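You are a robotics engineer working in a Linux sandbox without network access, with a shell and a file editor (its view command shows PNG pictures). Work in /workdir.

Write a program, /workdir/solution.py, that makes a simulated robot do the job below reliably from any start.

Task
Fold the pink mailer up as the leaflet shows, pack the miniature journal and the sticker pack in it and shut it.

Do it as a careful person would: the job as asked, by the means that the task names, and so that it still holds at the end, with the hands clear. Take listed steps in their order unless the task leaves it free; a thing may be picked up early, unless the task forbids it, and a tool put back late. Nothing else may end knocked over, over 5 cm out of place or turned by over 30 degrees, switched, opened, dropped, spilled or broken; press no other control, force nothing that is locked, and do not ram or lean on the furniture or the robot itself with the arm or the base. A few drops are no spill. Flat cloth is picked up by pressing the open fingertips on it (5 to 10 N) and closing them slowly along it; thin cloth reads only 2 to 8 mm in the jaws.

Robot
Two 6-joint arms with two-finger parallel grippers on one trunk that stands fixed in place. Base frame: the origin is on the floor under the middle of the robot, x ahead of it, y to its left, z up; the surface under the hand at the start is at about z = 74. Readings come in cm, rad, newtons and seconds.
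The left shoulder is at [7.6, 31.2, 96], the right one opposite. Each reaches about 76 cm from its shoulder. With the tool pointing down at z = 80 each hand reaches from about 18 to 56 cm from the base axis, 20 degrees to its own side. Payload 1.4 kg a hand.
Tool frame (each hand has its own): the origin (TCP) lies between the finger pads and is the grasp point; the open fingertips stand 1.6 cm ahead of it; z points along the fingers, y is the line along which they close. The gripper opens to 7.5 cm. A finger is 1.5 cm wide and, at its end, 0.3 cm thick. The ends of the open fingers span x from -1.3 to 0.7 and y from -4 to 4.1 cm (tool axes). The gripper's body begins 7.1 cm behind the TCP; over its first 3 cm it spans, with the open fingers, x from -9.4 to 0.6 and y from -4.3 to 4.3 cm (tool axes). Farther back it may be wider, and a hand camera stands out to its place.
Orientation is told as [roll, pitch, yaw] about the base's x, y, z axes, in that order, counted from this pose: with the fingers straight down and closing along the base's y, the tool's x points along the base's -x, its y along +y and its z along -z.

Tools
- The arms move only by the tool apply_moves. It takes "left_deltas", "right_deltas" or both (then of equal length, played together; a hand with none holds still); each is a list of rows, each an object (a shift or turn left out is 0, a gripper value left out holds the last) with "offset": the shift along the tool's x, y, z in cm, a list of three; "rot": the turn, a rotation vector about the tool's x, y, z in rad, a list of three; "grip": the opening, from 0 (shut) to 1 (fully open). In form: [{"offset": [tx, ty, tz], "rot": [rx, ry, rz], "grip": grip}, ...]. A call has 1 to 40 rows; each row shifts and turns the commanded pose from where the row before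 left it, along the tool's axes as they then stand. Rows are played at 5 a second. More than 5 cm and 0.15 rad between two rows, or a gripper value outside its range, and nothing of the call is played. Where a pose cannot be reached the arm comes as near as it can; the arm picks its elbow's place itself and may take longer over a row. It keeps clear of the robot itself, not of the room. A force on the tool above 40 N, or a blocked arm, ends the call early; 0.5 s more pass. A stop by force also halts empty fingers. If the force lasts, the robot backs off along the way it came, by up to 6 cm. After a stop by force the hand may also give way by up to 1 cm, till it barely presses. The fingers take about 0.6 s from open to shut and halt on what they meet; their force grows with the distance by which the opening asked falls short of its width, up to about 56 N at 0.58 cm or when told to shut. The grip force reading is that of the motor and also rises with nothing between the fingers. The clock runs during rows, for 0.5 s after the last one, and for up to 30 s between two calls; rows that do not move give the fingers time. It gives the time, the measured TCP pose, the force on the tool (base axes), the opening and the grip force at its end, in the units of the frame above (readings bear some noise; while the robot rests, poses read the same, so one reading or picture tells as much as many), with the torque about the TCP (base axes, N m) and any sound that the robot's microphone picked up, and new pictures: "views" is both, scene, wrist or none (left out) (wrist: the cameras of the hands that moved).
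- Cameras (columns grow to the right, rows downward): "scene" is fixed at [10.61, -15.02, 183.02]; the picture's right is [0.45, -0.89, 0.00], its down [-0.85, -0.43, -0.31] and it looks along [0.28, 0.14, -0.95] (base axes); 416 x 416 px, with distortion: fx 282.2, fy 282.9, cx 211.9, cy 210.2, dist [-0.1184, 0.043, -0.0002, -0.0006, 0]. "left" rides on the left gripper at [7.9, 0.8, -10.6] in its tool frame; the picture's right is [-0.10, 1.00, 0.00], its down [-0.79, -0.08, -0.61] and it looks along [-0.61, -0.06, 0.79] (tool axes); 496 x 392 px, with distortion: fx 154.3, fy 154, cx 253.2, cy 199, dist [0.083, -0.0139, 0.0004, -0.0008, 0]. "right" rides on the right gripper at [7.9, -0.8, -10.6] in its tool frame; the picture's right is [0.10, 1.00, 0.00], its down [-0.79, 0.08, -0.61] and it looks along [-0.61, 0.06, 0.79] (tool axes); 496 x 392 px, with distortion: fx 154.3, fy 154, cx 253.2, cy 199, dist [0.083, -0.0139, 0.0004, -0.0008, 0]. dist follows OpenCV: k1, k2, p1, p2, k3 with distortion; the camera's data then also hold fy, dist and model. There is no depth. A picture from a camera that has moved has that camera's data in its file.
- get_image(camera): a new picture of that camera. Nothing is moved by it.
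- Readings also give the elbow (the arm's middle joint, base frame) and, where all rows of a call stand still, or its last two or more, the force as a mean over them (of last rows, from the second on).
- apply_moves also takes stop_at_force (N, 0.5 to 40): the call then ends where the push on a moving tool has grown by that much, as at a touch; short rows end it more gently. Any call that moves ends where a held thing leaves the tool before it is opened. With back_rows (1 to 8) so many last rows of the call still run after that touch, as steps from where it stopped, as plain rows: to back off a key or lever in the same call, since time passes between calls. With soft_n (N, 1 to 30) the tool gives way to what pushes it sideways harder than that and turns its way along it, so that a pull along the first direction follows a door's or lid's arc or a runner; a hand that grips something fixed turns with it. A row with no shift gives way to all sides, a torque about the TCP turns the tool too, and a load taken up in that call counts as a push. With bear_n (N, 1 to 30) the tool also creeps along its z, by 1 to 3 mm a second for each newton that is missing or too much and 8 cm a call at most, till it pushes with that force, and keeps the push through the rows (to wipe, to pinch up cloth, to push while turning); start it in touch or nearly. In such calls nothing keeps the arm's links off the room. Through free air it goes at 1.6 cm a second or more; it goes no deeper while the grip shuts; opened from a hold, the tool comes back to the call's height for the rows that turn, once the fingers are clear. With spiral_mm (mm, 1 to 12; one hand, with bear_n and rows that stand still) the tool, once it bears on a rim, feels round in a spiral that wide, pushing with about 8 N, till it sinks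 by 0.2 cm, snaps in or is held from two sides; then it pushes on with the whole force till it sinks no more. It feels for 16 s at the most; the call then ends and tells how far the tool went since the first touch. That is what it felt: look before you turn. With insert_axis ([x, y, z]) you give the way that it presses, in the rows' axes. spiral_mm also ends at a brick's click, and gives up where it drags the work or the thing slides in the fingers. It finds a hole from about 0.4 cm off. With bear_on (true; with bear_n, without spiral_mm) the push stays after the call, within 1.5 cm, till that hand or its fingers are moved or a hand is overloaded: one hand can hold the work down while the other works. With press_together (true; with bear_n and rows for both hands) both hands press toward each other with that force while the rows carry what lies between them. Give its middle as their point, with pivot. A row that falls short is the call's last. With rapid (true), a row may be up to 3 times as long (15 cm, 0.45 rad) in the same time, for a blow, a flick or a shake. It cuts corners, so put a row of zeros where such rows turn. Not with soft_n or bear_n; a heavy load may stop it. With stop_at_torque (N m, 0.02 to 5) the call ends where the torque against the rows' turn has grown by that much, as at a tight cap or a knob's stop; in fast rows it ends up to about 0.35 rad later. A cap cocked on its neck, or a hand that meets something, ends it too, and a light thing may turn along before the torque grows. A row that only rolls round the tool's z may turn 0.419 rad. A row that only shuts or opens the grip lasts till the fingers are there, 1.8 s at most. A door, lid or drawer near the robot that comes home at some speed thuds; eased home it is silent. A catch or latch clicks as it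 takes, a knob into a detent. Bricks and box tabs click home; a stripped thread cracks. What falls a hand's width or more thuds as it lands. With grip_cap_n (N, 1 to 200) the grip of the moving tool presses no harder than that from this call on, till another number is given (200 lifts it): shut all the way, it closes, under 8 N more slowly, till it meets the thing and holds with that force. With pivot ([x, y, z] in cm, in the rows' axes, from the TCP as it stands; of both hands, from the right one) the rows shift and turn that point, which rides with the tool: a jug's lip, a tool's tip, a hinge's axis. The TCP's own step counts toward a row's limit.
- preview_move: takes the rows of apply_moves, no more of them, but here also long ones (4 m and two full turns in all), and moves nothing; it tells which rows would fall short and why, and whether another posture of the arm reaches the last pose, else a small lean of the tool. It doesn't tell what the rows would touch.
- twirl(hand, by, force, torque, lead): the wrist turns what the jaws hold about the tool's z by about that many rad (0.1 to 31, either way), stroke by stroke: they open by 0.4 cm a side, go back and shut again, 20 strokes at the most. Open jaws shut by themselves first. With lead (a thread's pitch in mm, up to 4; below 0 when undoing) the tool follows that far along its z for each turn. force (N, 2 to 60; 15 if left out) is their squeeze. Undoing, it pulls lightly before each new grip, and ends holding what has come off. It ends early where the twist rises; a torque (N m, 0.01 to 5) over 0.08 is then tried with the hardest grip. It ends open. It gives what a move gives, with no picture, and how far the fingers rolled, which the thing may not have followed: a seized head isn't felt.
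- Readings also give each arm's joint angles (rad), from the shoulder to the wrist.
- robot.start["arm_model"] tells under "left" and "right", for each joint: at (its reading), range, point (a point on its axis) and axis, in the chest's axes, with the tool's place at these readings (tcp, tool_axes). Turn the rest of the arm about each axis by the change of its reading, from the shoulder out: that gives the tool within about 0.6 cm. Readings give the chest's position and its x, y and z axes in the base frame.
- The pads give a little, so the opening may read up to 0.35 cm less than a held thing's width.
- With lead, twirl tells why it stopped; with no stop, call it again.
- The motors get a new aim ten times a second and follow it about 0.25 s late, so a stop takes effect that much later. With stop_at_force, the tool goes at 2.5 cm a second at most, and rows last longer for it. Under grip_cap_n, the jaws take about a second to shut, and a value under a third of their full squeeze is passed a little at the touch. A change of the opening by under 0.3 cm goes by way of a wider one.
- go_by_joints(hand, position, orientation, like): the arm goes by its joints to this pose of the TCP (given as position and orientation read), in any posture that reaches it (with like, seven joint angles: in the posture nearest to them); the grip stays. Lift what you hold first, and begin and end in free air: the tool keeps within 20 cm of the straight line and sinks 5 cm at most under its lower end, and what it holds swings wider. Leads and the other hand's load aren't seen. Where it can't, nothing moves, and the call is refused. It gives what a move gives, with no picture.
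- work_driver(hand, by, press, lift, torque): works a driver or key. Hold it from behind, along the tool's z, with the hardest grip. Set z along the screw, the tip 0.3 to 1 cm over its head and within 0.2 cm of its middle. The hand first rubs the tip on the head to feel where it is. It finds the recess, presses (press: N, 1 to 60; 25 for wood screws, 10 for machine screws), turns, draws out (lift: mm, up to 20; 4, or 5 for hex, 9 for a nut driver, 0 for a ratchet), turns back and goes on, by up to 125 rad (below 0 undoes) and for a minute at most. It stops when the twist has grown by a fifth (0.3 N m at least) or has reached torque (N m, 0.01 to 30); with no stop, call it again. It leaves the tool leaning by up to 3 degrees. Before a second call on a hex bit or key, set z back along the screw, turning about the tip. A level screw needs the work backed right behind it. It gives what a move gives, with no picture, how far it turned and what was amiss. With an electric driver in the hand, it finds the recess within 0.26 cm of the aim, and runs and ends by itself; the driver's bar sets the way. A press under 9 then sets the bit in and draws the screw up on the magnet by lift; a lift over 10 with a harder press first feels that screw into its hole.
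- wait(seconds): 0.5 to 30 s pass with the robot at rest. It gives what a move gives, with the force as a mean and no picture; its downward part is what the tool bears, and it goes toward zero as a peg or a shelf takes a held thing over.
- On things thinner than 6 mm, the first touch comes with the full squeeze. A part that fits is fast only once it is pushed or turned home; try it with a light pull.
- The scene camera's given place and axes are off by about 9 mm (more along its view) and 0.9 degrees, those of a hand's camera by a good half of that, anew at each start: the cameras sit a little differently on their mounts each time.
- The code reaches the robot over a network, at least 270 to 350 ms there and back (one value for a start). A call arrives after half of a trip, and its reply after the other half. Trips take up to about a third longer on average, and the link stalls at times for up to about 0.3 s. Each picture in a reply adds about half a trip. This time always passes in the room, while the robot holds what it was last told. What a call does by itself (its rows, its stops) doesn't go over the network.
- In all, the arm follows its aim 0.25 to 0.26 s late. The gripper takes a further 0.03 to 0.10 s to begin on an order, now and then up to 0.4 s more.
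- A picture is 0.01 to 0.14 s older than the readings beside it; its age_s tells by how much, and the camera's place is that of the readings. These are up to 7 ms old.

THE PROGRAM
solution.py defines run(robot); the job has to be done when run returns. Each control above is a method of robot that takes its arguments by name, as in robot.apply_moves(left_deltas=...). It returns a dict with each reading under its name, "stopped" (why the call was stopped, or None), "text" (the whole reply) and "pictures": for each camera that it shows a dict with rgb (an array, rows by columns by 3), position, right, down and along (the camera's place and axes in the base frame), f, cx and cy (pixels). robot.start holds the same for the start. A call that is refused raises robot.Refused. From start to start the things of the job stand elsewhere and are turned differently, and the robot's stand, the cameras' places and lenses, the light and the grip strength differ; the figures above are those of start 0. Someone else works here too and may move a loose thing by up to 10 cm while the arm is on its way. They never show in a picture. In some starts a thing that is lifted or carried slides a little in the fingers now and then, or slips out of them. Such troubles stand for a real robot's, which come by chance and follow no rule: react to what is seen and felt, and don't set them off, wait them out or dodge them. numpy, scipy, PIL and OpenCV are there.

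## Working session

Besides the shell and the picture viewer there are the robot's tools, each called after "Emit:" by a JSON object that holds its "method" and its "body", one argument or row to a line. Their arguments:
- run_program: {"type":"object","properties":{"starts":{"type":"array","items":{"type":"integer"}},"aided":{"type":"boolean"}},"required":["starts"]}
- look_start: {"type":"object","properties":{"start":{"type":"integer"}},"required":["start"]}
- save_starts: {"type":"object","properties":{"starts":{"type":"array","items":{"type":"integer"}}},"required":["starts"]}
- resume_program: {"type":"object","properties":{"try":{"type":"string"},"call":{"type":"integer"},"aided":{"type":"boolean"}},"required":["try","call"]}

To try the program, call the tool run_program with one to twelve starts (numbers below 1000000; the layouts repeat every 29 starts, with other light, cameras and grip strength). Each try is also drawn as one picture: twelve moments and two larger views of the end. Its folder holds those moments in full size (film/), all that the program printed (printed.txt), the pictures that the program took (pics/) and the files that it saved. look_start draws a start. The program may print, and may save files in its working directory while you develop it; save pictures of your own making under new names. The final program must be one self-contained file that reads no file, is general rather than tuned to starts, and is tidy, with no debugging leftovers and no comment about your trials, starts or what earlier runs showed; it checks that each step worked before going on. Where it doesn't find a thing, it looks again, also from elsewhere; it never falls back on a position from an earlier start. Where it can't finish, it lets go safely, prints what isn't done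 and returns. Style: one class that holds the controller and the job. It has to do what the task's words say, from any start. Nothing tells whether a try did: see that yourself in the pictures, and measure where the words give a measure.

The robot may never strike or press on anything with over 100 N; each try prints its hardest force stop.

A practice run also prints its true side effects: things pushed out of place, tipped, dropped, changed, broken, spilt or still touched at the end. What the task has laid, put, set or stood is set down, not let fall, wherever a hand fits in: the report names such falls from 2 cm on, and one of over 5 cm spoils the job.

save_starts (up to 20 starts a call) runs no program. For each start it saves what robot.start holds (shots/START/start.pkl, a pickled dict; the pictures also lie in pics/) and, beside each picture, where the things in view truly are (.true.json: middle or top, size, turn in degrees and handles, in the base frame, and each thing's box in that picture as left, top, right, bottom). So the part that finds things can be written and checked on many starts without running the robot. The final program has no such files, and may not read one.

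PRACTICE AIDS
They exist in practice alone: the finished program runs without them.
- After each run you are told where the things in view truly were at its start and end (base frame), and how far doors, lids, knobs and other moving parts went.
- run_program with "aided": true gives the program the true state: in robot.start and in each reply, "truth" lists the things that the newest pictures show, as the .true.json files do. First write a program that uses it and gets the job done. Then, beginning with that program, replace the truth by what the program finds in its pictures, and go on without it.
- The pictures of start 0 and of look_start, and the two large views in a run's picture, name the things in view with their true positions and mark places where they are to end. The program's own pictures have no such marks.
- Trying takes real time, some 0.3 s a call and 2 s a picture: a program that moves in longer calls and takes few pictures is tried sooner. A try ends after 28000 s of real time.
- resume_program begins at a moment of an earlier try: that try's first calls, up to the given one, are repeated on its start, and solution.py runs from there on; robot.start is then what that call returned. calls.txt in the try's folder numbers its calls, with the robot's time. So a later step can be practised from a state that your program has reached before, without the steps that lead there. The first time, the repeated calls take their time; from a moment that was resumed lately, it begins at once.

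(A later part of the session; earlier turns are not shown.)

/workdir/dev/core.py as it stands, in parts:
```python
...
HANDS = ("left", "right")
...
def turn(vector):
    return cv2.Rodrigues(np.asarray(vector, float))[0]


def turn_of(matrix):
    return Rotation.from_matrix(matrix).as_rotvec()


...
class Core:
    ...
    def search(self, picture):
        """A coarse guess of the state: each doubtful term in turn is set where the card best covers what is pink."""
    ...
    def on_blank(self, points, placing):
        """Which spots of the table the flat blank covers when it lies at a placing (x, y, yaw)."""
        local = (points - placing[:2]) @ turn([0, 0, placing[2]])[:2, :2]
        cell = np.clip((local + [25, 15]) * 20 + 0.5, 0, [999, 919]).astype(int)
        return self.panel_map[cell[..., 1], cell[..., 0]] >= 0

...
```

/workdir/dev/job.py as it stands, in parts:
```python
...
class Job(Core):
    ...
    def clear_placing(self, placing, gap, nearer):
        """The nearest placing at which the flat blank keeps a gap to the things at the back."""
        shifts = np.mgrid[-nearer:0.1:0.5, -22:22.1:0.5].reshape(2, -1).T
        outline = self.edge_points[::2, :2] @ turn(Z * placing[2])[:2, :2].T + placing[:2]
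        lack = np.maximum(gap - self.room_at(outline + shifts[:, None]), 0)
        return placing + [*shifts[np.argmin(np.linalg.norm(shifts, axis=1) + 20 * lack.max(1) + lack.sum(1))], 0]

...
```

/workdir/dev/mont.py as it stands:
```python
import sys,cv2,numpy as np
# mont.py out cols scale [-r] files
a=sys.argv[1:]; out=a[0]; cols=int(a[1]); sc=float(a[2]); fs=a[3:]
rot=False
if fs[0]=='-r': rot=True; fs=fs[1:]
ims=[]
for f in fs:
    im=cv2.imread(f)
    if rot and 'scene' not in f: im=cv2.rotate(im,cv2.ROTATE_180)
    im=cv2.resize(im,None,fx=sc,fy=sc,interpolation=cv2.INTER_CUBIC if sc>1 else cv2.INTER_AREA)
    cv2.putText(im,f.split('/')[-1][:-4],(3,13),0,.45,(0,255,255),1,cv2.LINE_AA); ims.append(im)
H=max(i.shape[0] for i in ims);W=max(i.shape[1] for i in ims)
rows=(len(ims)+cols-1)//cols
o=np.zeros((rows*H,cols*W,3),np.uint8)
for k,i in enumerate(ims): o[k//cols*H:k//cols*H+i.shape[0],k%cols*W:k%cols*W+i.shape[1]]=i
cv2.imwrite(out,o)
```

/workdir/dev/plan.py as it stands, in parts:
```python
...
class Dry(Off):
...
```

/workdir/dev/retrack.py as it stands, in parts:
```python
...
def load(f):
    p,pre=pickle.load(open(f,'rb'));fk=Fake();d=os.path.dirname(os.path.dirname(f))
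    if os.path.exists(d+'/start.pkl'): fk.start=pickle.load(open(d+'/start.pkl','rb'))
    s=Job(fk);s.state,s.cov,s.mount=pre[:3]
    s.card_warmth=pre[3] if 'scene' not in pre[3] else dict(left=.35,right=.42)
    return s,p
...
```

```bash
cd /workdir; cat dev/dbg.py; cat dev/ex.py; cat dev/plan.py; cat dev/rep.py dev/ed.py dev/S dev/R; cat /tmp/d3.py
```

```text
"""Development wrapper: logs calls, pictures with model overlay, and checkpoints for resume."""
import os
os.environ['OMP_NUM_THREADS']='1';os.environ['OPENBLAS_NUM_THREADS']='1'
import pickle,time,traceback,numpy as np,cv2
np.set_printoptions(precision=2,suppress=True,linewidth=200)
SH={'front wall':'F','back wall':'B','lid':'lid','tuck flap':'tuck'}
for s in ('left','right'):
    for a,b in (('front ear','fe'),('back ear','be'),('outer wall','o'),('wall top','t'),('inner wall','i'),('lid wing','w')): SH[s+' '+a]=s[0].upper()+b
FULL={'F':'front','B':'back','lid':'lid','tuck':'tuck',**{a[0].upper()+b:a+' '+c for a in ('left','right') for b,c in dict(fe='front ear',be='back ear',o='outer',t='top',i='inner',w='wing').items()}}
def V(v,d=1): return '('+' '.join(f'{a:.{d}f}' for a in v)+')'
class Rob:
    def __init__(s,r):
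        s.r=r;s.start=r.start;s.Refused=r.Refused;s.n=0;s.f=open('log.txt','w');s.truth={};s.calls=[];s.fresh={};s.note(r.start)
    def say(s,*a): print(f'[{s.n}]',*a,file=s.f,flush=True)
    def note(s,r):
        s.fresh={t['name']:t for t in r.get('truth') or []};s.truth.update(s.fresh)
    def __getattr__(s,name):
        def f(**k):
            r=getattr(s.r,name)(**k);s.n+=1;s.note(r)
            s.calls.append((name,k,{a:b for a,b in r.items() if a not in('pictures','text')}))
            for l in r['text'].split('\n'):
                if l and not l.startswith(('time','left_','right_','chest','left joints','right joints','pictures','taken','stops so far')): s.say('TEXT',l[:250])
            return r
        return f
def caller():
    F=[f for f in traceback.extract_stack() if 'dbg.py' not in f.filename and f.name not in('move','grip','swing','move_both','<lambda>','<genexpr>','<listcomp>')]
    return f'{F[-1].name}:{F[-1].lineno}'
def wrap(M,Base):
    class Dbg(Base):
        def __init__(s,robot,ck=None):
            robot=Rob(robot);s.t0=time.time();os.makedirs('ov',exist_ok=True);robot.say('BEGIN',time.strftime('%X'))
            if ck:
                d=pickle.load(open(ck,'rb'));robot.n=d.pop('_n');robot.start=d.pop('_start');now=robot.r.start
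                Base.__init__(s,robot);s.__dict__.update(d)
                if 'left_position' in now: s.now=now
            else: Base.__init__(s,robot)
            pickle.dump(robot.start,open('start.pkl','wb'));s.shown={}
        def say(s,*a): s.robot.say(*a)
        def ck(s,name):
            d={k:v for k,v in s.__dict__.items() if k not in('robot','t0','look','panel_map','edge_points','edge_tangents','edge_owners')};d['_n']=s.robot.n;d['_start']=s.robot.start
            pickle.dump(d,open(f'ck_{name}.pkl','wb'));s.shown={};s.say('CK',name,'t',s.now['time'],'real',round(time.time()-s.t0),s.news())
        def news(s):
            "what the truth says that has changed"
            T=s.robot.fresh;o=[]
            for n,k in (('pink mailer','M'),('miniature journal','J'),('sticker pack','P')):
                if n in T:
                    m=T[n];v=np.r_[m['centre'],m['yaw'],m['tilt']]
                    if k not in s.shown or (np.abs(v-s.shown[k])>[.25,.25,.25,1.5,1.5]).any(): s.shown[k]=v;o.append(k+V(v-[0,0,74,0,0]))
            for a,b in SH.items():
                t=T.get('pink mailer '+a)
                if t and abs(t['now']-s.shown.get(b,0))>2.4: s.shown[b]=t['now'];o.append(f"{b}={t['now']:.0f}")
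            return ' '.join(o)
        def tr(s,label=''): s.shown={};s.say(label,'TRUE',s.news())
        def hs(s,h):
            p=s.in_box(s.where(h))[0];e=p-s.in_box(s.aimed(h))[0];f=s.box_pose()[1].T@s.felt(h)
            return h[0].upper()+V(p)+(' e'+V(e) if np.abs(e).max()>.3 else '')+(' f'+V(f,0) if np.abs(f).max()>1.5 else '')+f" w{s.width(h):.2f}/{s.now[h+'_finger_force']:.1f}"
        def st(s,h,label=''): s.say(label,s.hs(h))
        def play(s,tracks,**k):
            try: Base.play(s,tracks,**k)
            finally: s.say('.',caller(),*[s.hs(h) for h in tracks],'|',s.news())
        def dwell(s,*a): Base.dwell(s,*a);s.say('. dwell |',s.news())
        def ests(s,state=None):
            st=s.state if state is None else state
            return V([*st[M.BOX][:3]-[0,0,74],np.degrees(st[M.BOX][5])])+' '+' '.join(f'{k}={np.degrees(st[M.FOLDS][M.NAMES.index(n)-1]):.0f}~{np.degrees(np.sqrt(v)):.0f}' for k,n in FULL.items() if (v:=s.cov[M.FOLDS,M.FOLDS].diagonal()[M.NAMES.index(n)-1])>0)
        def est(s): s.say('EST',s.ests())
        def overlay(s,p,label='',state=None):
            im=cv2.resize(p['rgb'][...,::-1],None,fx=2,fy=2,interpolation=cv2.INTER_CUBIC);im=cv2.LUT(im,(255*(np.arange(256)/255)**.75).astype(np.uint8))
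            if state is not None:
                cam=s.camera(p,state);poses,P,_,_=s.edge_geometry(state,cam[0]);uv,ok=M.project(p,cam,P)
                ok&=s.first_hit(poses,cam[0],P-cam[0])[1]>.97
                for u in uv[ok]: cv2.circle(im,tuple(int(a) for a in u*2+1),1,(255,255,0),-1)
                for u in p.get('found',[]): cv2.circle(im,tuple(int(a) for a in u*2+1),2,(0,255,0),-1)
            if p['rgb'].shape[0]!=p['rgb'].shape[1]: im=cv2.rotate(im,cv2.ROTATE_180)
            cv2.imwrite(f"ov/{p.get('n',s.robot.n):04d}{p.get('hand','s')[0]}{label}.jpg",im)
        def pre(s): return s.state.copy(),s.cov.astype(np.float32),dict(s.mount),dict(s.card_warmth)
        def snap(s,h):
            p=Base.snap(s,h);p['n']=s.robot.n;p['truth']=s.robot.fresh;s.overlay(p);pickle.dump((p,s.pre()),open(f"ov/{p['n']:04d}.pkl",'wb'));return p
        def fit_mount(s,h,P): r=Base.fit_mount(s,h,P);s.say('mount',round(r,2),s.mount[h][0]+M.TIP);return r
        def find_item(s,p,name,*a):
            r=Base.find_item(s,p,name,*a);t=p['truth'].get('miniature journal' if name=='journal' else name)
            s.say('item',caller(),p['n'],name[0],r and (V([*r[0][:2],np.degrees(r[0][2])%180]),round(float(r[1]),2)),t and V([*t['centre'][:2],t['yaw']%180]));return r
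        def track(s,p,*a,**k):
            pre=s.pre();r=Base.track(s,p,*a,**k);s.overlay(p,'',p.get('state',s.state));pickle.dump((p,pre),open(f"ov/{p['n']:04d}.pkl",'wb'))
            s.say('track',caller(),p['hand'][0],round(float(r),2),s.ests(),'|',s.news());return r
        def inspect(s,*a,**k):
            r=Base.inspect(s,*a,**k);bad={}
            for a_,b in SH.items():
                t=s.robot.fresh.get('pink mailer '+a_)
                if t and b in('F','B','lid','tuck') and abs(t['now']-s.fold(FULL[b]))>10: bad[FULL[b]]=t['now']
            if bad:
                s.say('BADLOOK',bad)
                if getattr(s,'helped',0):
                    for n,v in bad.items(): s.expect(n,v,3)
                    r=Base.inspect(s,*a,**k)
            return r
        def see(s,label,*cams):
            for c in cams or ('left','right'):
                p=Base.snap(s,c) if c!='scene' else s.robot.get_image(camera=c)['pictures'][c];s.overlay(p,'_'+label)
            s.tr(label)
        def posture(s,h,p,q):
            r=Base.posture(s,h,p,q)
            if s.inverse(h,p,q) is None: s.say('NEAREST',caller(),h,V(p[0]),V(r,2),round(np.degrees(np.linalg.norm(M.turn_of(s.true_forward(h,r)[1]@p[1].T)))))
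            return r
        def withdraw(s):
            import sys;e=sys.exc_info()[1];s.say('TROUBLE',e,[f'{f.name}:{f.lineno}' for f in traceback.extract_tb(e.__traceback__) if 'job' in f.filename][1:]);s.tr();Base.withdraw(s)
        def guard(s,*F):
          for f in F:
            try: f(s)
            except Exception as e: s.say('EXC',repr(e)[:300],[f'{f.name}:{f.lineno}' for f in traceback.extract_tb(e.__traceback__)][1:])
          pickle.dump(s.robot.calls,open('calls.pkl','wb'));s.say('END t',s.now['time'],'real',round(time.time()-s.t0),time.strftime('%X'))
    return Dbg
import dbg,core
from job import *
D=dbg.wrap(core,Job); A=np.array; rad=np.radians
def lean(deg,toward):
    t=unit(toward); return A([t[0]*np.sin(rad(deg)),t[1]*np.sin(rad(deg)),-np.cos(rad(deg))])
PARK={'left':Stop(A([30,38,96.]),tool_axes([.2,0,-1],[-1,0,0])),'right':Stop(A([30,-36,96.]),tool_axes([.2,0,-1],[-1,0,0]))}
def calib(s):
    m=s.robot.truth['pink mailer'];s.state[BOX]=[m['centre'][0]+.5,m['centre'][1]-.5,74,0,0,rad(m['yaw'])]
    s.swing(PARK); rng=np.random.default_rng(0)
    for h,sg in (('left',1),('right',-1)):
        c=s.at([0,5,0],np.eye(3))[0];k=0
        az=np.arctan2(c[1]-30*sg,c[0]-6);d=A([np.cos(az),np.sin(az),0])
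        s.swing({h:Stop(c-10*d+[0,0,7],tool_axes(lean(0,d),-d))});P=[]
        for w in (7.5,4,0): s.grip(h,w);P.append(s.snap(h))
        s.say('mount',s.fit_mount(h,P),s.mount[h][0]+TIP)
        s.track(P[-1],(30,20,12,7,4,3))
        while k<14:
            p=c+[rng.uniform(-14,8),rng.uniform(-6,22)*sg,rng.uniform(6,16)];az=np.arctan2(p[1]-30*sg,p[0]-6)
            R=turn([0,0,az])@turn([rng.uniform(-.7,.7),rng.uniform(-.9,.5),0])@turn([0,0,rng.uniform(-1.6,1.6)])@np.diag([-1.,1,-1])
            q=s.inverse(h,(p,R))
            if q is None or q[2]<.5: continue
            cam=p+R@s.mount[h][0];d=R@[-.3,0,.95];hit=cam+d*(74-cam[2])/d[2]
            if np.linalg.norm(hit-c)>13 or min(s.forward(h,s.aim[h]+(q-s.aim[h])*u)[0][2] for u in np.linspace(0,1,10))<78: continue
            s.swing({h:Stop(p,R)});s.track(s.snap(h),(30,20,12,7,4,3) if k<4 else (12,7,4,3));k+=1;s.st(h)
        s.swing({h:PARK[h]})
    s.cov[:120]=0;s.cov[:,:120]=0;s.tr();s.ck('cal')

def sync(s):
    m=s.robot.truth['pink mailer'];s.state[BOX][:2]=A(m['centre'][:2])+[.34,-.07];s.state[BOX][5]=rad(m['yaw']+.2)
def ang(s,*n): return [s.robot.truth['pink mailer '+a]['now'] for b in n for a in dbg.SH if dbg.SH[a]==b]
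def fing(p,R,w,out):
    "tip place that puts the pad of the finger on the `out` side at p"
    return A(p,float)-R[:,1]*np.sign(R[:,1]@out)*w/2

FULL={'F':'front','B':'back','lid':'lid','tuck':'tuck',**{a[0].upper()+b:a+' '+c for a in HANDS for b,c in dict(fe='front ear',be='back ear',o='outer',t='top',i='inner',w='wing').items()}}
def setf(s,sp=0,**k):
    for n,a in k.items(): s.expect(FULL[n],a,sp)
TRAY=dict(F=90,Lfe=90,Lbe=90,Rfe=90,Rbe=90,Lo=90,Lt=87,Li=93,Ro=90,Rt=87,Ri=93)
def est(s): s.say('EST',s.state[BOX][:2],np.degrees(s.state[BOX][5]).round(1),' '.join(f'{k}={s.fold(n):.0f}' for k,n in FULL.items() if s.cov[FOLDS,FOLDS].diagonal()[NAMES.index(n)-1]>0))

def cheat(s):
    "after each look, take the truth"
    old=s.look
    def look(*a,**k):
        old(*a,**k);sync(s)
        for a,b in dbg.SH.items():
            t=s.robot.fresh.get('pink mailer '+a)
            if t: s.state[FOLDS][NAMES.index(FULL[b])-1]=rad(t['now'])
    s.look=look

def away(s):
    "ends with the cameras turned from the mailer"
    s.carrying=False;[s.let_go(h) for h in HANDS if s.width(h)>.08 and s.opening[h]<2];[s.rise(h,13) for h in HANDS if s.where(h)[0][2]<80];s.swing({h:s.parked(h) for h in HANDS});s.swing({h:s.over(h,[24,-42*SIDE[h],20],(0,0,-80)) for h in HANDS})

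def begin(s):
    s.survey();s.ck('survey')
    for h,n in zip(HANDS,ITEMS): s.put_aside(h,n)
    s.ck('aside');s.square_up();s.ck('square');s.calibrate();s.ck('cal')

NM='survey asideJ asideP cal start front back lockL sideL lockR sideR packJ packP tuck wingL wingR shut'.split()
def go(s,a='survey',b='shut'):
    "runs the steps from a to b; a checkpoint is named for the step that it follows"
    for n,(_,*st) in list(zip(NM,s.steps()))[NM.index(a):NM.index(b)+1]:
        assert s.attempt(*st),n
        s.ck(n)
"""Offline choice of hand tilts along a path, by clearance."""
from off import *
import itertools
def cloud_of(s,cfgs,base):
    P,O=[],[]
    for c in cfgs:
        s.state[FOLDS]=0;s.set(**{**base,**c});t,R=s.panel_poses();k=np.r_[np.arange(0,len(s.pts)-len(s.edge_points),11),np.arange(len(s.pts)-len(s.edge_points),len(s.pts))]
        P.append(np.einsum('nij,nj->ni',R[s.own[k]],s.pts[k])+t[s.own[k]]);O.append(s.own[k])
    P,O=np.concatenate(P),np.concatenate(O);_,k=np.unique(P.round(1),axis=0,return_index=True);return P[k],O[k]
def clear(s,h,st,P,O,target,other=True):
    q=s.solve(h,st,s.seed)
    if q is None or not(0<q[2]<3.1) or abs(q[5])>2.1 or abs(q[4]-1.57)>1.6: q=s.solve(h,st,[.5*SIDE[h],.6,1.6,.6,1.57,0])
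    if q is None: return -9,'ik'
    lim=s.chain[h]['range'];m=np.minimum(q-lim[:,0],lim[:,1]-q);m[2]=min(m[2],q[2]-.25);m[4]=min(m[4],1.5-abs(q[4]-1.57))
    if m.min()<0: return -9,f'joint{m.argmin()}'
    s.seed=q;w=st.opening;out={f'joint{m.argmin()}':(m.min()-.06)*10}
    d=s.dist(h,q,w,P);D=A(list(d.values()));e=D.min(0);L=(P-st.place)@st.axes;L[:,1]=np.abs(L[:,1])-w/2;rho=np.linalg.norm(L,axis=1)
    tg=np.isin(O,[NAMES.index(n) for n in target]);e=np.where(tg,np.where(rho>1.8,(e+.3)*np.maximum(1,5/np.maximum(rho,.1)),9),e);k=e.argmin();out[NAMES[O[k]]+':'+list(d)[D[:,k].argmin()]]=e[k]
    C,r,n=s.cloud(h,q,w);n=A(n);z=C[:,2]-r-74;far=np.linalg.norm(C-st.place,axis=1)>6;out['table']=z[far].min()
    out['plate']=np.maximum(C[:,0]-r-15,C[:,2]-r-96)[n!='fore'].min()
    out['room']=(s.room_at(C)-r+.15*(C[:,2]-74)).min()
    if other: o=OTHER[h];out['other']=min((v-r).min() for v in s.dist(o,s.aim[o],s.opening[o],C).values())-2.5
    c=s.caps(h,q);out['self']=min(seg(A(c['cam'][:2]),*c[k][:2]).min()-c[k][2]-2.2 for k in('fore','link'))
    k=min(out,key=out.get);return out[k],k
def plan(s,h,way,base,inward=range(-10,81,10),forward=range(-20,61,10),spin=range(-80,121,20),lam=.001,cap=2.5,other=True):
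    "way: (label, tilt->stop, configs, target panels)"
    G=A(list(itertools.product(inward,forward,spin)),float);Q=Rotation.from_matrix([s.stop(h,[0,0,0],g).axes for g in G]).as_quat()
    T=lam*np.degrees(2*np.arccos(np.clip(np.abs(Q@Q.T),0,1)))**2;acc=None;back=[];res=[];s.seed=A([.5*SIDE[h],.6,1.6,.6,1.57,0])
    for label,f,cfgs,target in way:
        P,O=cloud_of(s,cfgs,base);k=np.linalg.norm(P-f(G[0]).place,axis=1)<24;r=[clear(s,h,f(g),P[k],O[k],target,other) for g in G];res.append(r)
        c=np.maximum(cap-A([a for a,_ in r]),0)**3
        if acc is None: acc=c
        else: M=acc[:,None]+T;back.append(M.argmin(0));acc=M.min(0)+c
    k=[acc.argmin()]
    for b in back[::-1]: k.append(b[k[-1]])
    for (label,*_),i,r in zip(way,k[::-1],res): print(label,G[i].astype(int),f'{r[i][0]:.1f}',r[i][1],f'(best {max(a for a,_ in r):.1f})')
def verify(s,h,way,base,other=True,below=2.5):
    s.seed=A([.5*SIDE[h],.6,1.6,.6,1.57,0]);o=[]
    for label,st,cfgs,target in way:
        c,k=clear(s,h,st,*cloud_of(s,cfgs,base),target,other)
        if c<below: o.append(f'{label}: {c:.1f} {k}')
    print(' | '.join(o))
SEEN={}
class Dry(Off):
    "Runs job methods offline; reports the least clearance of each move."
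    def __init__(s,*a,**k):
        Off.__init__(s,*a,**k);s.cfg=[{}];s.base={};s.ignore=[];s.below=1.5;s.now=dict(s.now);s.touch=['floor']
    def scene(s,ignore=(),cfg=({},),**base): s.base.update(base);s.cfg=cfg;s.ignore=list(ignore)
    def play(s,tracks,**k):
        import traceback
        P,O=cloud_of(s,s.cfg,s.base);keep=~np.isin(O,[NAMES.index(n) for n in s.ignore]);P,O=P[keep],O[keep]
        for h,tr in tracks.items():
            worst={}
            for i,(q,w,f) in enumerate(tr):
                s.aim[h],s.opening[h],s.force[h]=q,w,f;s.seed=q
                if i%2==0 or i==len(tr)-1:
                    st=Stop(*s.forward(h,q)[:2],w);c,n=clear(s,h,st,P,O,s.touch)
                    if c<worst.get(n,(s.below,))[0]: worst[n]=(c,s.in_box(st)[0].round(1))
            fn=[f.name for f in traceback.extract_stack()][1];worst={n:v for n,v in worst.items() if v[0]<SEEN.get((fn,h,n),9)-.35};SEEN.update({(fn,h,n):v[0] for n,v in worst.items()})
            if worst: print('/'.join(f'{f.name}:{f.lineno}' for f in traceback.extract_stack()[:-2] if f.name not in('move','grip','swing'))[-45:],h[0],' | '.join(f'{n} {c:.1f} @{p}' for n,(c,p) in worst.items()))
    def width(s,h): return max(s.opening[h],.2)
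    def nop(s,*a,**k): pass
    st=tr=est=track=snap=see=ck=dwell=settle=learn_servo=say=nop
    search=nop
def dry(run,ck='cal'):
    d=pickle.load(open(f'/workdir/runs/{run}/ck_{ck}.pkl','rb'));s=Dry(*d['bench'][:2]);s.room,s.bench,s.items,s.edge=d['room'],d['bench'],d['items'],d['edge'];s.now['left_finger_force']=1;s.below=1.0
    print('==',run,s.bench);s.swing({h:s.stop(h,[19,0,12],(10,0,75)) for h in HANDS});return s
Dry.track=lambda s,*a,**k:1
Dry.check=lambda s,*a:s.inspect(1,*HANDS)
Dry.find_item=lambda s,p,n:(s.items[n],.2)
Dry.item_cells=lambda s,p,n:np.tile(s.state[BOX][:2],(200,1))
TRAY=dict(F=90,Lfe=90,Lbe=90,Rfe=90,Rbe=90,Lo=90,Lt=87,Li=93,Ro=90,Rt=87,Ri=93)
class F:
    def __init__(s,n): s.f=f'/workdir/dev/{n}.py'
    def __call__(s,a,b):
        t=open(s.f).read();assert t.count(a)==1,(t.count(a),a);open(s.f,'w').write(t.replace(a,b))
J,C,G=F('job'),F('core'),F('dbg')
"""ed.py file < text : replaces (or adds) whole methods; '#- name' removes one; '#> name' puts following new methods after that one."""
import sys,re
f='/workdir/dev/'+sys.argv[1]+'.py';src=open(f).read();new=sys.stdin.read()
def span(name):
    m=re.search(rf'^(    @staticmethod\n)?    def {name}\(.*?\n(?=\n    (?:def |@|# -|[A-Z]+ =)|\n*\Z)',src,re.S|re.M);return m and m.span()
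after=None
for m in re.finditer(r'^#- (\w+)\n|^#> (\w+)\n|^(?:    @staticmethod\n)?    def (\w+)\(.*?\n(?=\n*(?:    def |    @|#[->])(?<=\n    def )|\n*(?:    @|#[->])|\n*\Z)',new,re.S|re.M):
    if m[1]: a,b=span(m[1]);src=src[:a]+src[b+1:];continue
    if m[2]: after=m[2];continue
    s=span(m[3])
    if s: src=src[:s[0]]+m[0]+src[s[1]:]
    else:
        b=span(after)[1] if after else len(src);src=src[:b]+'\n'+m[0]+src[b:];print('added',m[3])
    after=m[3]
open(f,'w').write(src)
#!/usr/bin/env bash
# S [pattern] : summary of the last batch
N=$(ls -d /workdir/runs/*|tail -1|sed 's/_start.*//'); for r in ${N}_*; do echo "== ${r##*/}"; grep -E "${1:-CK|EXC|END|TEXT}" $r/log.txt | sed -E "s/ (F|Lbe|Lfe|Lo|Lt|Li|Rbe|Rfe|Ro|Rt|Ri)=(8[4-9]|9[0-5])\b//g" | sed -E "s/a move ended early .stopped in //; s/: the force on the tool passed its limit at//; s/ \(the readings are from after the stop\)//; s/; the commanded pose is now the measured one.//" | cut -c1-${2:-170}; done
#!/usr/bin/env bash
# R run from to [drop]
sed -n "/$2/,/$3/p" /workdir/runs/$1/log.txt | sed "1!{/$3/q}" | grep -Ev " (rise|away|inspect):[0-9]+ [LR]\(|${4:-^$}" | sed -E "s/ (Lbe|Lfe|Lo|Lt|Li|Rbe|Rfe|Ro|Rt|Ri)=[0-9]+~0//g; s/ (Lbe|Lfe|Lo|Rbe|Rfe|Ro)=(8[6-9]|9[0-4])\b//g; /CK/s/ real.*//; s/ w0.00\/[0-9.]+//g; s/ \| $//; s/ \. / /; s/-0\b([^.])/0\1/g" | cut -c1-${W:-150}
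import sys;sys.path.insert(0,'/workdir/dev')
from plan import *
import plan
for run,x in(('090_start3',37),('090_start9',41)):
    plan.SEEN.clear()
    s=dry(run,'survey');s.failures=0
    s.bench[:2]=x,0;s.state[PLACING]=s.bench
    s.scene(('tuck','lid','left wing','right wing'),**TRAY,B=90,Lw=95,Rw=95,lid=54,tuck=50);s.set(**s.base)
    try: s.raise_lid()
    except Trouble as e: print('T',e)
    s.scene(('tuck','lid','back','left wing','right wing'),lid=0,tuck=58);s.set(**s.base)
    s.where=s.aimed
    try: s.shut_lid()
    except Trouble as e: print('T',e)
for back,*p in SHUTTING: st=s.round_corner('right',*p);print(s.in_box(st)[0].round(1),round(st.opening,2))
for p in ((54,50),(54,40),(35,62),(15,74),(-5,86),(-25,98),(-45,110)): print(p,round(s.in_reach('right',s.on_tuck('right',*p)),2),round(s.in_reach('right',s.on_tuck('right',*p,x=13,beyond=7)),2))
```

```bash
cd /workdir; W=170 dev/R 094_start10 "CK asideP" "TROUBLE" | head -50; echo; W=190 dev/R 094_start13 "CK cal" "TROUBLE" | tail -25; grep -E "TEXT" runs/094_start13/log.txt | cut -c1-260 | head
```

```text
[69] CK asideP t 136.7
[70] square_up:379 L(-14.8 6.2 16.0) R(15.0 5.4 15.8)
[71] track track_blank:202 l 0.98 (34.1 3.5 0.2 -88.9) 
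[72] track track_blank:202 r 0.99 (34.1 3.5 0.2 -88.8) 
[73] drag_blank:366 L(-11.1 2.9 4.3) R(11.0 2.8 4.3)
[74] drag_blank:367 L(-11.0 3.2 0.7) f(1 0 -7) R(11.0 2.8 0.5) f(0 0 -5)
[75] drag_blank:371 L(-9.6 7.4 0.6) e(-0.2 -0.9 0.2) f(1 4 -8) R(12.7 6.5 0.4) e(0.0 -1.1 0.0) f(-1 -1 -6) | M(38.1 3.1 0.1 -88.0 0.0)
[76] drag_blank:372 L(-9.1 8.3 3.7) R(12.4 7.5 3.8) e(-0.3 0.0 0.4) f(0 0 -2)
[77] square_up:379 L(-15.1 1.1 15.9) R(15.0 0.9 16.0)
[78] track track_blank:202 l 0.98 (37.5 2.2 0.1 -88.9) 
[79] track track_blank:202 r 0.99 (37.5 2.1 0.1 -89.1) 
[80] drag_blank:366 L(-11.1 3.2 4.4) R(11.0 2.9 4.4)
[81] drag_blank:367 L(-11.0 3.1 0.6) f(1 0 -6) R(11.0 2.8 0.5) f(0 0 -5)
[82] drag_blank:371 L(-10.9 4.0 0.6) e(-0.1 -0.8 0.2) f(1 4 -7) R(11.2 3.4 0.4) e(0.0 -0.9 0.0) f(-1 -1 -6) | M(38.7 2.9 0.1 -88.0 0.0)
[83] drag_blank:372 L(-10.5 5.0 3.7) R(11.0 4.5 3.7) f(0 0 -2)
[84] square_up:379 L(-14.9 1.0 16.0) R(15.1 0.9 15.9)
[85] track track_blank:202 l 0.98 (38.1 1.9 0.1 -89.0) 
[86] track track_blank:202 r 0.98 (38.1 1.9 0.1 -89.1) 
[87] drag_blank:366 L(-11.0 3.1 4.4) R(11.0 2.7 4.3)
[88] drag_blank:367 L(-11.1 2.9 0.6) f(1 0 -6) R(11.0 2.8 0.4) f(0 0 -5)
[89] drag_blank:371 L(-11.2 3.2 0.6) e(-0.2 -1.0 0.2) f(1 4 -7) R(10.9 2.8 0.4) e(-0.1 -0.9 -0.0) f(0 -1 -5)
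[90] drag_blank:372 L(-10.8 4.5 3.6) e(0.2 0.3 0.2) R(10.7 3.8 3.5) e(-0.3 0.1 0.2)
[91] square_up:379 L(-14.9 1.0 16.0) R(15.0 0.9 16.0)
[92] track track_blank:202 l 0.98 (38.1 1.9 0.1 -89.1) 
[93] track track_blank:202 r 0.98 (38.1 1.9 0.1 -89.1) 
[94] drag_blank:366 L(-11.0 3.2 4.5) R(10.9 2.9 4.4)
[95] drag_blank:367 L(-11.1 3.0 0.6) f(0 0 -6) R(10.9 2.6 0.4) f(0 0 -4)
[96] drag_blank:371 L(-11.1 3.2 0.6) e(-0.1 -1.0 0.2) f(1 4 -7) R(10.9 2.6 0.4) e(-0.1 -1.0 0.0) f(0 -1 -5)
[97] drag_blank:372 L(-10.7 4.3 3.7) e(0.3 0.2 0.3) f(0 0 -2) R(10.6 3.9 3.7) e(-0.4 0.2 0.3)
[98] square_up:379 L(-14.9 1.1 16.1) R(15.1 1.0 15.9)
[99] track track_blank:202 l 0.98 (38.1 1.9 0.1 -89.1) 
[100] track track_blank:202 r 0.99 (38.1 1.9 0.1 -89.2) 
[101] drag_blank:366 L(-11.1 3.2 4.3) R(10.9 3.0 4.5)
[102] drag_blank:367 L(-11.1 2.9 0.6) f(1 0 -6) R(11.0 2.8 0.4) f(0 0 -5)
[103] drag_blank:371 L(-11.2 3.2 0.6) e(-0.2 -1.0 0.2) f(1 4 -7) R(10.9 2.7 0.4) e(-0.1 -1.0 0.0) f(0 -1 -5)
[104] drag_blank:372 L(-10.8 4.4 3.7) R(10.8 3.8 3.8) e(-0.2 0.1 0.4)
[105] square_up:379 L(-15.0 0.9 16.0) R(15.0 0.9 16.0)
[106] track track_blank:202 l 0.98 (38.1 1.9 0.1 -89.1) 
[107] track track_blank:202 r 0.98 (38.1 1.9 0.1 -89.2) 
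[108] drag_blank:366 L(-11.1 2.9 4.2) R(11.0 3.0 4.5)
[109] drag_blank:367 L(-10.9 3.1 0.7) f(0 0 -6) R(11.0 2.9 0.4) f(0 0 -5)
[110] drag_blank:371 L(-11.0 3.2 0.6) e(-0.0 -1.0 0.2) f(1 4 -6) R(10.9 2.8 0.4) e(-0.0 -0.9 0.0) f(0 -1 -5)
[111] drag_blank:372 L(-10.7 4.4 3.6) e(0.3 0.2 0.2) R(10.7 4.0 3.7) e(-0.3 0.3 0.3)
[112] square_up:379 L(-14.9 0.9 15.8) R(15.0 1.0 16.1)
[113] track track_blank:202 l 0.98 (38.1 1.9 0.1 -89.1) 
[114] track track_blank:202 r 0.99 (38.1 1.9 0.1 -89.2) 
[115] drag_blank:366 L(-11.1 3.1 4.4) R(10.9 2.9 4.4)
[116] drag_blank:367 L(-11.0 2.9 0.7) f(0 0 -6) R(10.9 2.7 0.4) f(0 0 -4)
[117] drag_blank:371 L(-11.2 3.1 0.6) e(-0.2 -1.1 0.2) f(1 4 -7) R(10.9 2.6 0.4) e(-0.1 -1.1 -0.0) f(0 -1 -5)
[118] drag_blank:372 L(-10.7 4.5 3.7) R(10.6 3.8 3.8) e(-0.4 0.1 0.4)

[125] press:410 R(2.5 -0.6 1.1) e(0.5 -0.6 -0.6)
[126] press:411 R(2.3 -0.4 0.3) e(0.3 -0.4 -0.1) f(-3 0 -16)
[127] scoop_side:422 L(-19.9 -0.1 2.5) w6.03/0.0
[128] scoop_side:423 L(-19.9 -0.2 0.6) w6.03/0.1
[129] scoop_side:424 L(-19.2 -0.1 0.6) f(6 0 -1) w6.08/2.3
[130] scoop_side:425 L(-15.6 -0.1 6.1) e(1.4 -0.1 0.3) f(5 0 -4) w6.06/1.7 | Lt=40 Li=29
[131] scoop_side:426 L(-21.0 -0.1 6.3) w6.03/0.0 | Lt=14 Li=8
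[131] NEAREST line_tracks:346 left (40.6 39.4 80.3) (-0.54 1.14 1.07 1.48 0.79 -0.81) 2
[132] side_is_lifted:429 L(-24.3 2.3 6.0) w3.03/0.1
[133] track glance:793 l 0.85 (39.1 15.3 0.1 -87.9) Lo=-1~1 Lt=17~5 Li=5~4
[134] pinch_side:454 L(-19.1 2.3 2.6) e(0.2 -0.2 -0.4) w0.21/55.4 | M(39.8 15.2 0.1 -89.0 0.0) Lo=7 Lt=17 Li=11
[135] pinch_side:455 L(-19.1 2.3 2.7) e(0.3 -0.2 -0.3) w0.21/55.2
[137] press:410 R(3.1 -7.7 1.8)
[138] press:411 R(3.4 -7.9 0.3) e(0.4 -0.4 -0.3) f(0 0 -16)
[139] crank_front:463 L(-19.3 -4.2 8.8) f(-1 -2 3) w0.21/55.0 | M(37.1 15.5 5.3 -89.0 57.0) F=56 Lo=14 Li=6 Ro=4
[140] dwell | Lfe=-3 Lt=14
[141] crank_front:465 L(-19.4 0.3 5.9) e(-0.0 -0.2 -0.4) w0.21/55.0 | M(39.3 15.7 2.6 -89.0 25.0) F=25 Lfe=0 Lo=9 Li=10
[142] crank_front:466 L(-24.7 0.8 5.7) w3.00/0.0 | M(39.5 15.7 2.0 -89.0 19.0) F=19 Lo=4 Lt=17
[143] start_back:474 L(-24.0 10.9 6.9) w4.99/0.1
[144] start_back:475 L(-12.2 16.9 8.9) e(-1.0 0.3 -0.1) f(3 1 0) w1.02/1.8 | M(39.5 15.5 2.3 -89.0 21.0) Lw=9
[145] start_back:476 L(-11.8 17.0 9.0) e(-0.6 0.4 -0.0) w0.26/18.5 | M(39.7 15.5 1.9 -90.0 18.0) Lw=28
[147] start_back:480 R(-1.9 -1.5 3.4)
[148] TEXT stopped in row 11 (right hand): the arm was blocked; the commanded pose is now the measured one
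[148] start_back:481 R(-2.1 -1.4 0.6) L(-11.2 17.0 4.7) w0.26/18.4 | M(39.2 14.7 0.2 -90.0 0.0) B=12 lid=5
[148] TROUBLE a move ended early (stopped in row 11 (right hand): the arm was blocked; the commanded pose is now the measured one) ['start_walls:500', 'start_back:481']
[148] TEXT stopped in row 11 (right hand): the arm was blocked; the commanded pose is now the measured one
[179] TEXT stopped in row 11 (right hand): the arm was blocked; the commanded pose is now the measured one
[210] TEXT stopped in row 11 (right hand): the arm was blocked; the commanded pose is now the measured one
[237] TEXT stopped in row 7 (left hand): the force on the tool passed its limit at 40 N (the readings are from after the stop); the commanded pose is now the measured one
```

```bash
cd /workdir; cat > /tmp/b1.py <<'E'
import sys;sys.path.insert(0,'/workdir/dev')
import pickle,numpy as np,glob
from core import *
def gaps(run):
    C=pickle.load(open(f'/workdir/runs/{run}/calls.pkl','rb'));st=pickle.load(open(f'/workdir/runs/{run}/start.pkl','rb'))
    def pose(r,h): return np.array(r[h+'_position']),Rotation.from_euler('xyz',r[h+'_orientation']).as_matrix()@np.diag([-1.,1,-1])
    cmd={h:pose(st,h) for h in HANDS};out=[]
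    for i,(n,k,r) in enumerate(C):
        if n=='apply_moves':
            for h in HANDS:
                rows=k.get(h+'_deltas',[])
                m=re.search(r'row (\d+)',r['stopped'] or '')
                for row in rows[:int(m[1]) if m else None]:
                    p,R=cmd[h];cmd[h]=p+R@row['offset'],R@turn(row['rot'])
                if rows: out.append((np.linalg.norm(cmd[h][0]-pose(r,h)[0]).round(1),np.linalg.norm(turn_of(cmd[h][1].T@pose(r,h)[1])).round(2),i+1,h[0],len(rows),(r['stopped'] or '')[:60],np.round(r[h+'_contact_force'])))
            if r['stopped']: cmd={h:pose(r,h) for h in HANDS}
        if n=='go_by_joints': h=k['hand'];cmd[h]=pose({h+'_position':k['position'],h+'_orientation':k['orientation']},h)
    return out
for run in ['094_start13','090_start7','094_start12','094_start15']:
    o=gaps(run);print(run)
    for x in sorted(o,key=lambda x:-x[0])[:6]: print('  ',*x)
E
python3 /tmp/b1.py
```

```text
094_start13
   15.5 0.42 148 r 11 stopped in row 11 (right hand): the arm was blocked; the com [ 0. -1.  3.]
   15.2 0.41 179 r 11 stopped in row 11 (right hand): the arm was blocked; the com [1. 0. 3.]
   15.2 0.42 210 r 11 stopped in row 11 (right hand): the arm was blocked; the com [2. 0. 4.]
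   11.5 0.34 200 r 6  [ 0. -0. 19.]
   11.4 0.32 138 r 6  [ 0.  0. 21.]
   11.0 0.31 169 r 6  [-1. -1. 23.]
090_start7
   14.1 0.38 170 r 7  [-1. -3. 27.]
   13.8 0.39 156 r 11  [-1. -1. 20.]
   13.7 0.38 173 r 1  [ 3. -2. 25.]
   10.8 0.38 187 r 9  [-4. -2. 29.]
   10.6 0.31 146 r 6  [ 0.  1. 20.]
   10.0 0.32 288 r 3  [-2. -0. 23.]
094_start12
   12.6 0.38 186 r 1  [ 4. -1. 26.]
   11.6 0.34 183 r 7  [-1. -2. 28.]
   11.3 0.38 258 l 2  [-1.  1. 23.]
   11.1 0.33 169 r 11  [-1. -1. 21.]
   10.8 0.35 309 r 2  [-1. -1. 23.]
   9.4 0.3 255 l 2  [-1.  3. 24.]
094_start15
   13.1 0.39 164 r 7  [ 4.  2. 26.]
   12.8 0.39 167 r 1  [ 2. -2. 23.]
   12.7 0.38 150 r 11  [-0.  0. 21.]
   11.7 0.38 250 l 2  [-2.  1. 25.]
   11.6 0.38 242 l 3  [-3.  1. 24.]
   11.6 0.38 245 l 2  [-2. -1. 23.]
```

```bash
cd /workdir; cat > /tmp/b2.py <<'E'
import sys;sys.path.insert(0,'/workdir/dev')
from plan import *
import glob
for r in sorted(glob.glob('/workdir/runs/09[04]_start*')):
    d=pickle.load(open(r+'/ck_survey.pkl','rb'));s=Dry(*d['bench'][:2]);s.room,s.edge=d['room'],d['edge']
    x0=max(39,s.edge+9);o=[]
    for gap,near in((3,0),(2.5,2),(2.5,3),(2,3),(2.5,4)):
        near=min(near,x0-s.edge-9)
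        o.append(s.clear_placing(np.array([x0,2,AHEAD]),gap,near)[:2])
    print(r[-12:],s.edge,*o)
E
python3 /tmp/b2.py; ls runs/094_start13/ runs/094_start13/film
```

```text
s/090_start0 19.5 [39.  3.] [39.  2.] [39.  2.] [39.  2.] [39.  2.]
s/090_start2 23.5 [39.  2.] [39.  2.] [39.  2.] [39.  2.] [39.  2.]
s/090_start3 29.0 [39.  2.] [39.  2.] [39.  2.] [39.  2.] [39.  2.]
s/090_start4 24.5 [39.  3.] [39.  2.] [39.  2.] [39.  2.] [39.  2.]
s/090_start5 34.5 [43.5  2. ] [43.5  2. ] [43.5  2. ] [43.5  2. ] [43.5  2. ]
s/090_start6 24.0 [39.  2.] [39.  2.] [39.  2.] [39.  2.] [39.  2.]
s/090_start7 23.5 [39. 10.] [38.5  9.5] [38.5  9.5] [36.5  8.5] [38.5  9.5]
s/090_start9 33.0 [42.  2.] [42.  2.] [42.  2.] [42.  2.] [42.  2.]
/094_start10 19.5 [39.  2.] [39.  2.] [39.  2.] [39.  2.] [39.  2.]
/094_start11 29.0 [39.  2.] [39.  2.] [39.  2.] [39.  2.] [39.  2.]
/094_start12 29.5 [39.  2.] [39.  2.] [39.  2.] [39.  2.] [39.  2.]
/094_start13 24.5 [39.  15.5] [37.  10.5] [36.   6.5] [36.  4.] [35.  2.]
/094_start14 24.0 [39.  2.] [39.  2.] [39.  2.] [39.  2.] [39.  2.]
/094_start15 19.0 [39.  2.] [39.  2.] [39.  2.] [39.  2.] [39.  2.]
/094_start16 27.5 [39.  2.] [39.  2.] [39.  2.] [39.  2.] [39.  2.]
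/094_start17 29.0 [39.  2.] [39.  2.] [39.  2.] [39.  2.] [39.  2.]
/094_start18 27.5 [39.  2.] [39.  2.] [39.  2.] [39.  2.] [39.  2.]
s/094_start8 24.5 [39.  2.] [39.  2.] [39.  2.] [39.  2.] [39.  2.]
runs/094_start13/:
calls.pkl
calls.txt
ck_asideJ.pkl
ck_asideP.pkl
ck_cal.pkl
ck_survey.pkl
film
film.png
log.txt
ov
pics
printed.txt
solution.py
start.pkl

runs/094_start13/film:
00_0s.png
01_25s.png
02_57s.png
03_90s.png
04_116s.png
05_149s.png
06_191s.png
07_245s.png
08_311s.png
09_396s.png
10_493s.png
11_586s.png
```

```bash
cd /workdir; python3 dev/mont.py view/a.png 3 1.0 runs/094_start13/film/00_0s.png runs/094_start13/film/06_191s.png runs/090_start7/film/05*.png; python3 -c "
from PIL import Image; print(Image.open('view/a.png').size)"
```

```text
(1920, 400)
```

View /workdir/view/a.png

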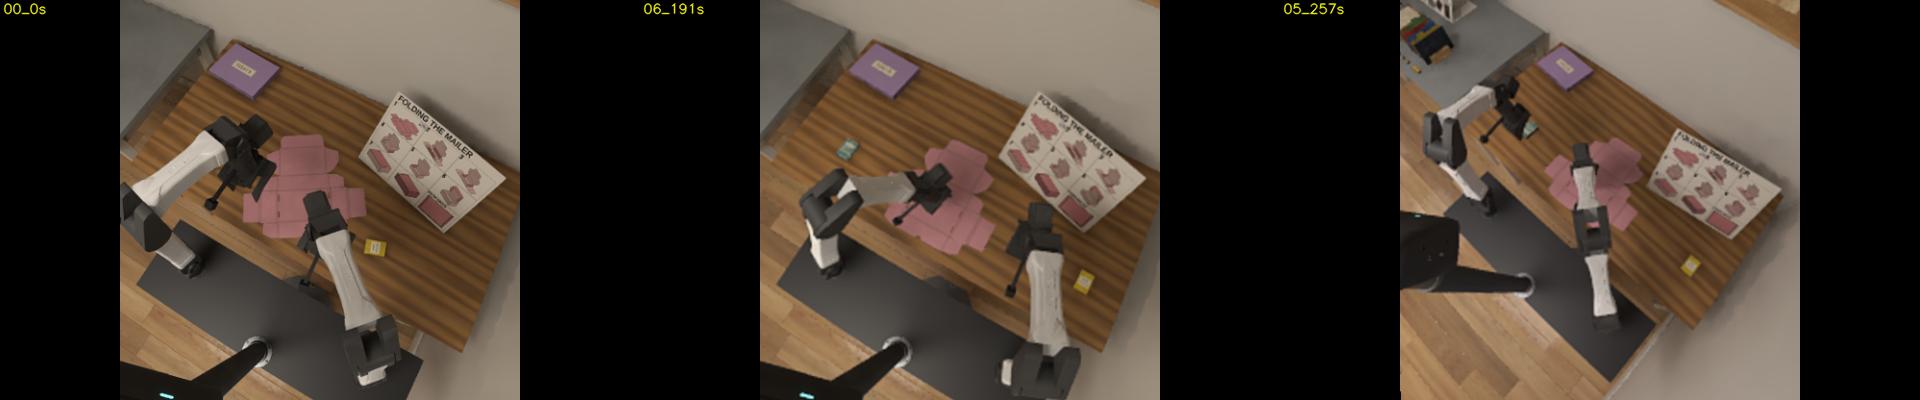

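```bash
cd /workdir; cat > /tmp/b3.py <<'E'
import sys;sys.path.insert(0,'/workdir/dev')
from plan import *
ims=[]
for r in sys.argv[1:]:
    d=pickle.load(open(f'/workdir/runs/{r}/ck_survey.pkl','rb'));s=Dry(*d['bench'][:2]);s.room=d['room']
    im=np.zeros((*s.room.shape,3),np.uint8);im[s.room<3]=(0,60,60);im[s.room==0]=(200,200,200)
    im[s.on_blank(TABLE,d['bench'])]|=np.uint8((0,0,150));im[s.on_blank(TABLE,np.array([39,2,AHEAD]))]|=np.uint8((150,0,0))
    for t in d['_start']['truth']:
        if 'mailer' not in t['name'] or 'leaf' in t['name']:
            print(r,t['name'],t.get('centre'),t.get('size'),t.get('yaw'))
            if 'size' in t:
                c=np.array([[-1,-1],[1,-1],[1,1],[-1,1]])*np.array(t['size'][:2])/2@turn([0,0,np.radians(t['yaw'])])[:2,:2].T+t['centre'][:2]
                cv2.polylines(im,[((c-TABLE[0,0])[:,::-1]/CELL).astype(np.int32)],True,(0,255,0))
    ims.append(im[::-1,::-1])
cv2.imwrite('/workdir/view/a.png',np.hstack(ims))
E
python3 /tmp/b3.py 094_start13 090_start7
```

```text
094_start13 miniature journal [41.6, 52.2, 74.9] [5.4, 7.8, 1.8] -90.0
094_start13 sticker pack [41.2, -16.8, 74.8] [5.0, 7.0, 1.6] -162.0
090_start7 miniature journal [36.3, 47.4, 74.9] [5.4, 7.8, 1.8] 131.0
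090_start7 sticker pack [39.8, -9.8, 74.8] [5.0, 7.0, 1.6] 88.0
```

View /workdir/view/a.png

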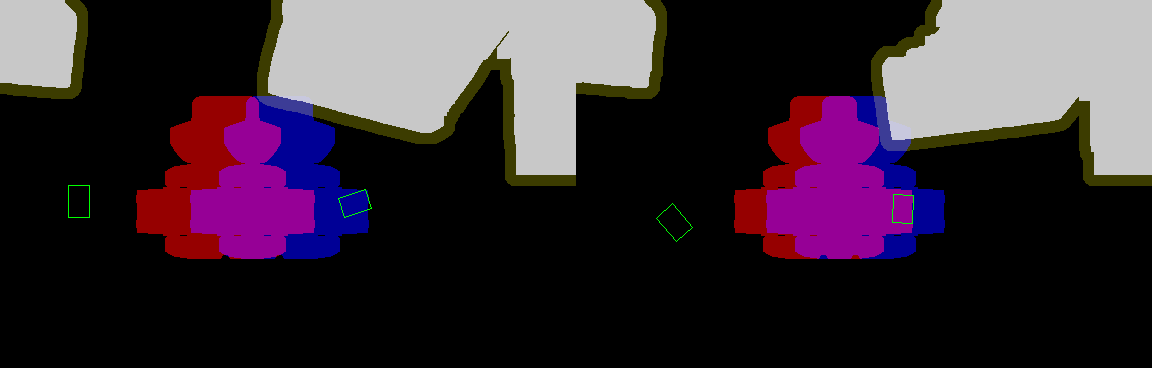

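```bash
cd /workdir; cat /tmp/d1.py; sed -n 1,62p dev/off.py | cut -c1-220 | head -40
```

```text
import sys;sys.path.insert(0,'/workdir/dev')
from plan import *
import plan
Dry.track=lambda s,*a,**k:1
Dry.check=lambda s,*a:s.inspect(1,*HANDS)
Dry.find_item=lambda s,p,n:(s.items[n],.2)
Dry.item_cells=lambda s,p,n:np.tile(s.state[BOX][:2],(200,1))
TRAY=dict(F=90,Lfe=90,Lbe=90,Rfe=90,Rbe=90,Lo=90,Lt=87,Li=93,Ro=90,Rt=87,Ri=93)
for run in('080_start7','080_start22','080_start5'):
    plan.SEEN.clear()
    s=dry(run,'survey');s.failures=0
    for h,n in zip(HANDS,ITEMS): s.items[n]=A([s.bench[0]+3,max(-s.bench[1]*SIDE[h],0)*-SIDE[h]-42*SIDE[h],AHEAD])
    s.bench[0]=max(39,s.edge+7);s.state[PLACING]=s.bench
    s.scene(**TRAY,B=88,Lw=14)
    for h,n in zip(HANDS,ITEMS):
        s.width=lambda h:ITEMS[n][0]-.1
        try: s.pack(h,n)
        except Trouble as e: print('T',e)
    del s.width
    for f,a,ig,k in ((s.fold_tuck,(),('front','tuck'),{}),(s.fold_wing,('left',),('tuck','left wing'),dict(tuck=58)),(s.fold_wing,('right',),('tuck','right wing'),dict(Lw=95)),(s.shut_lid,(),('tuck','lid','back','left wing','right wing'),dict(Rw=95))):
        s.scene(ig,**k)
        try: f(*a)
        except Trouble as e: print('T',f.__name__,e)
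"""Offline previewer: perfect tracking, clearance of the hands to panels, table and each other."""
import os
os.environ['OMP_NUM_THREADS']='1';os.environ['OPENBLAS_NUM_THREADS']='1'
import sys,pickle;sys.path.insert(0,'/workdir/dev')
from job import *
from scipy.spatial import ConvexHull
np.set_printoptions(precision=2,suppress=True,linewidth=200);A=np.array;rad=np.radians
class Fake:
    Refused=RuntimeError
    def __init__(s,n=1): s.start=pickle.load(open(f'/workdir/shots/{n}/start.pkl','rb'))
def sect(z,x0,t): return [[x,y,z] for x in (x0,.68) for y in (0,t)]
F1=A(sect(1.6,-.5,.165)+sect(-1.07,-3.2,.63))-TIP;F2=A(sect(-1.07,-3.2,.63)+sect(-5.2,-9.4,2.3)+sect(-7,-9.4,2.3))-TIP
BODY=A([[x,y,z] for x in(-9.4,.6) for y in(-5,5) for z in(-6.5,-10)])-TIP
EQ=[ConvexHull(p).equations for p in (F1,F2,BODY)]
def seg(P,a,b):
    a,b=A(a,float),A(b,float);u=np.clip((P-a)@(b-a)/((b-a)@(b-a)),0,1);return np.linalg.norm(P-a-u[:,None]*(b-a),axis=1)
class Off(Job):
    def __init__(s,x=39,y=0,yaw=-90):
        s.aim=None;Job.__init__(s,Fake());s.state[:120]=0;s.state[BOX]=[x,y,74,0,0,rad(yaw)];s.log=[]
        g=np.mgrid[-25:25:.3,-15:30:.3].reshape(2,-1).T;o=s.panel_map[((g[:,1]+15)*20+.5).astype(int),((g[:,0]+25)*20+.5).astype(int)]
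        s.pts=np.r_[np.c_[g[o>=0],np.full((o>=0).sum(),.1)],s.edge_points];s.own=np.r_[o[o>=0],s.edge_owners]
    def joints(s,h): return s.aim[h] if s.aim else Job.joints(s,h)
    def width(s,h): return s.opening[h]
    def set(s,**k):
        for n,a in k.items():
            n={'F':'front','B':'back','lid':'lid','tuck':'tuck'}.get(n) or {'L':'left ','R':'right '}[n[0]]+dict(fe='front ear',be='back ear',o='outer',t='top',i='inner',w='wing')[n[1:]]
            s.state[FOLDS.start+NAMES.index(n)-1]=rad(a)
    def caps(s,h,q):
        tip,R,J,fr=s.forward(h,q);T=lambda p:tip+R@(A(p)-TIP);sg=.8 if h=='left' else -.8
        return dict(cyl=(T([-4.45,0,-12]),fr[4][0]-J[3:,4]*((fr[4][0]-fr[5][0])@J[3:,4]),3.1),cam=(T([9,sg,-12.3]),T([9.6,sg,-13]),2.2),stalk=(T([-2,0,-13]),T([9,sg,-13]),.7),
            motor=(fr[4][0],fr[4][0]-2.5*J[3:,4],3.3),link=(fr[3][0],fr[4][0],3),fore=(fr[2][0],fr[3][0],3.5))
    def dist(s,h,q,w,P):
        tip,R=s.forward(h,q)[:2];L=(P-tip)@R;M=L.copy();M[:,1]=np.abs(M[:,1])-w/2
        d={n:(V@e[:,:3].T+e[:,3]).max(1) for n,V,e in zip(('tip','fing','body'),(M,M,L),EQ)}
        d.update({n:seg(P,a,b)-r for n,(a,b,r) in s.caps(h,q).items()});return d
    def cloud(s,h,q,w):
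        tip,R=s.forward(h,q)[:2];f=np.r_[F1,F2]+[0,w/2,0];L=np.r_[f,f*[1,-1,1],BODY,(BODY+np.roll(BODY,2,0))/2,(BODY+np.roll(BODY,4,0))/2]
        P=[tip+L@R.T];r=[0*L[:,0]];n=['finger']*2*len(f)+['body']*24
        for k,(a,b,c) in s.caps(h,q).items(): P.append(np.linspace(a,b,4));r.append([c]*4);n+=[k]*4
        return np.concatenate(P),np.concatenate(r),n
```

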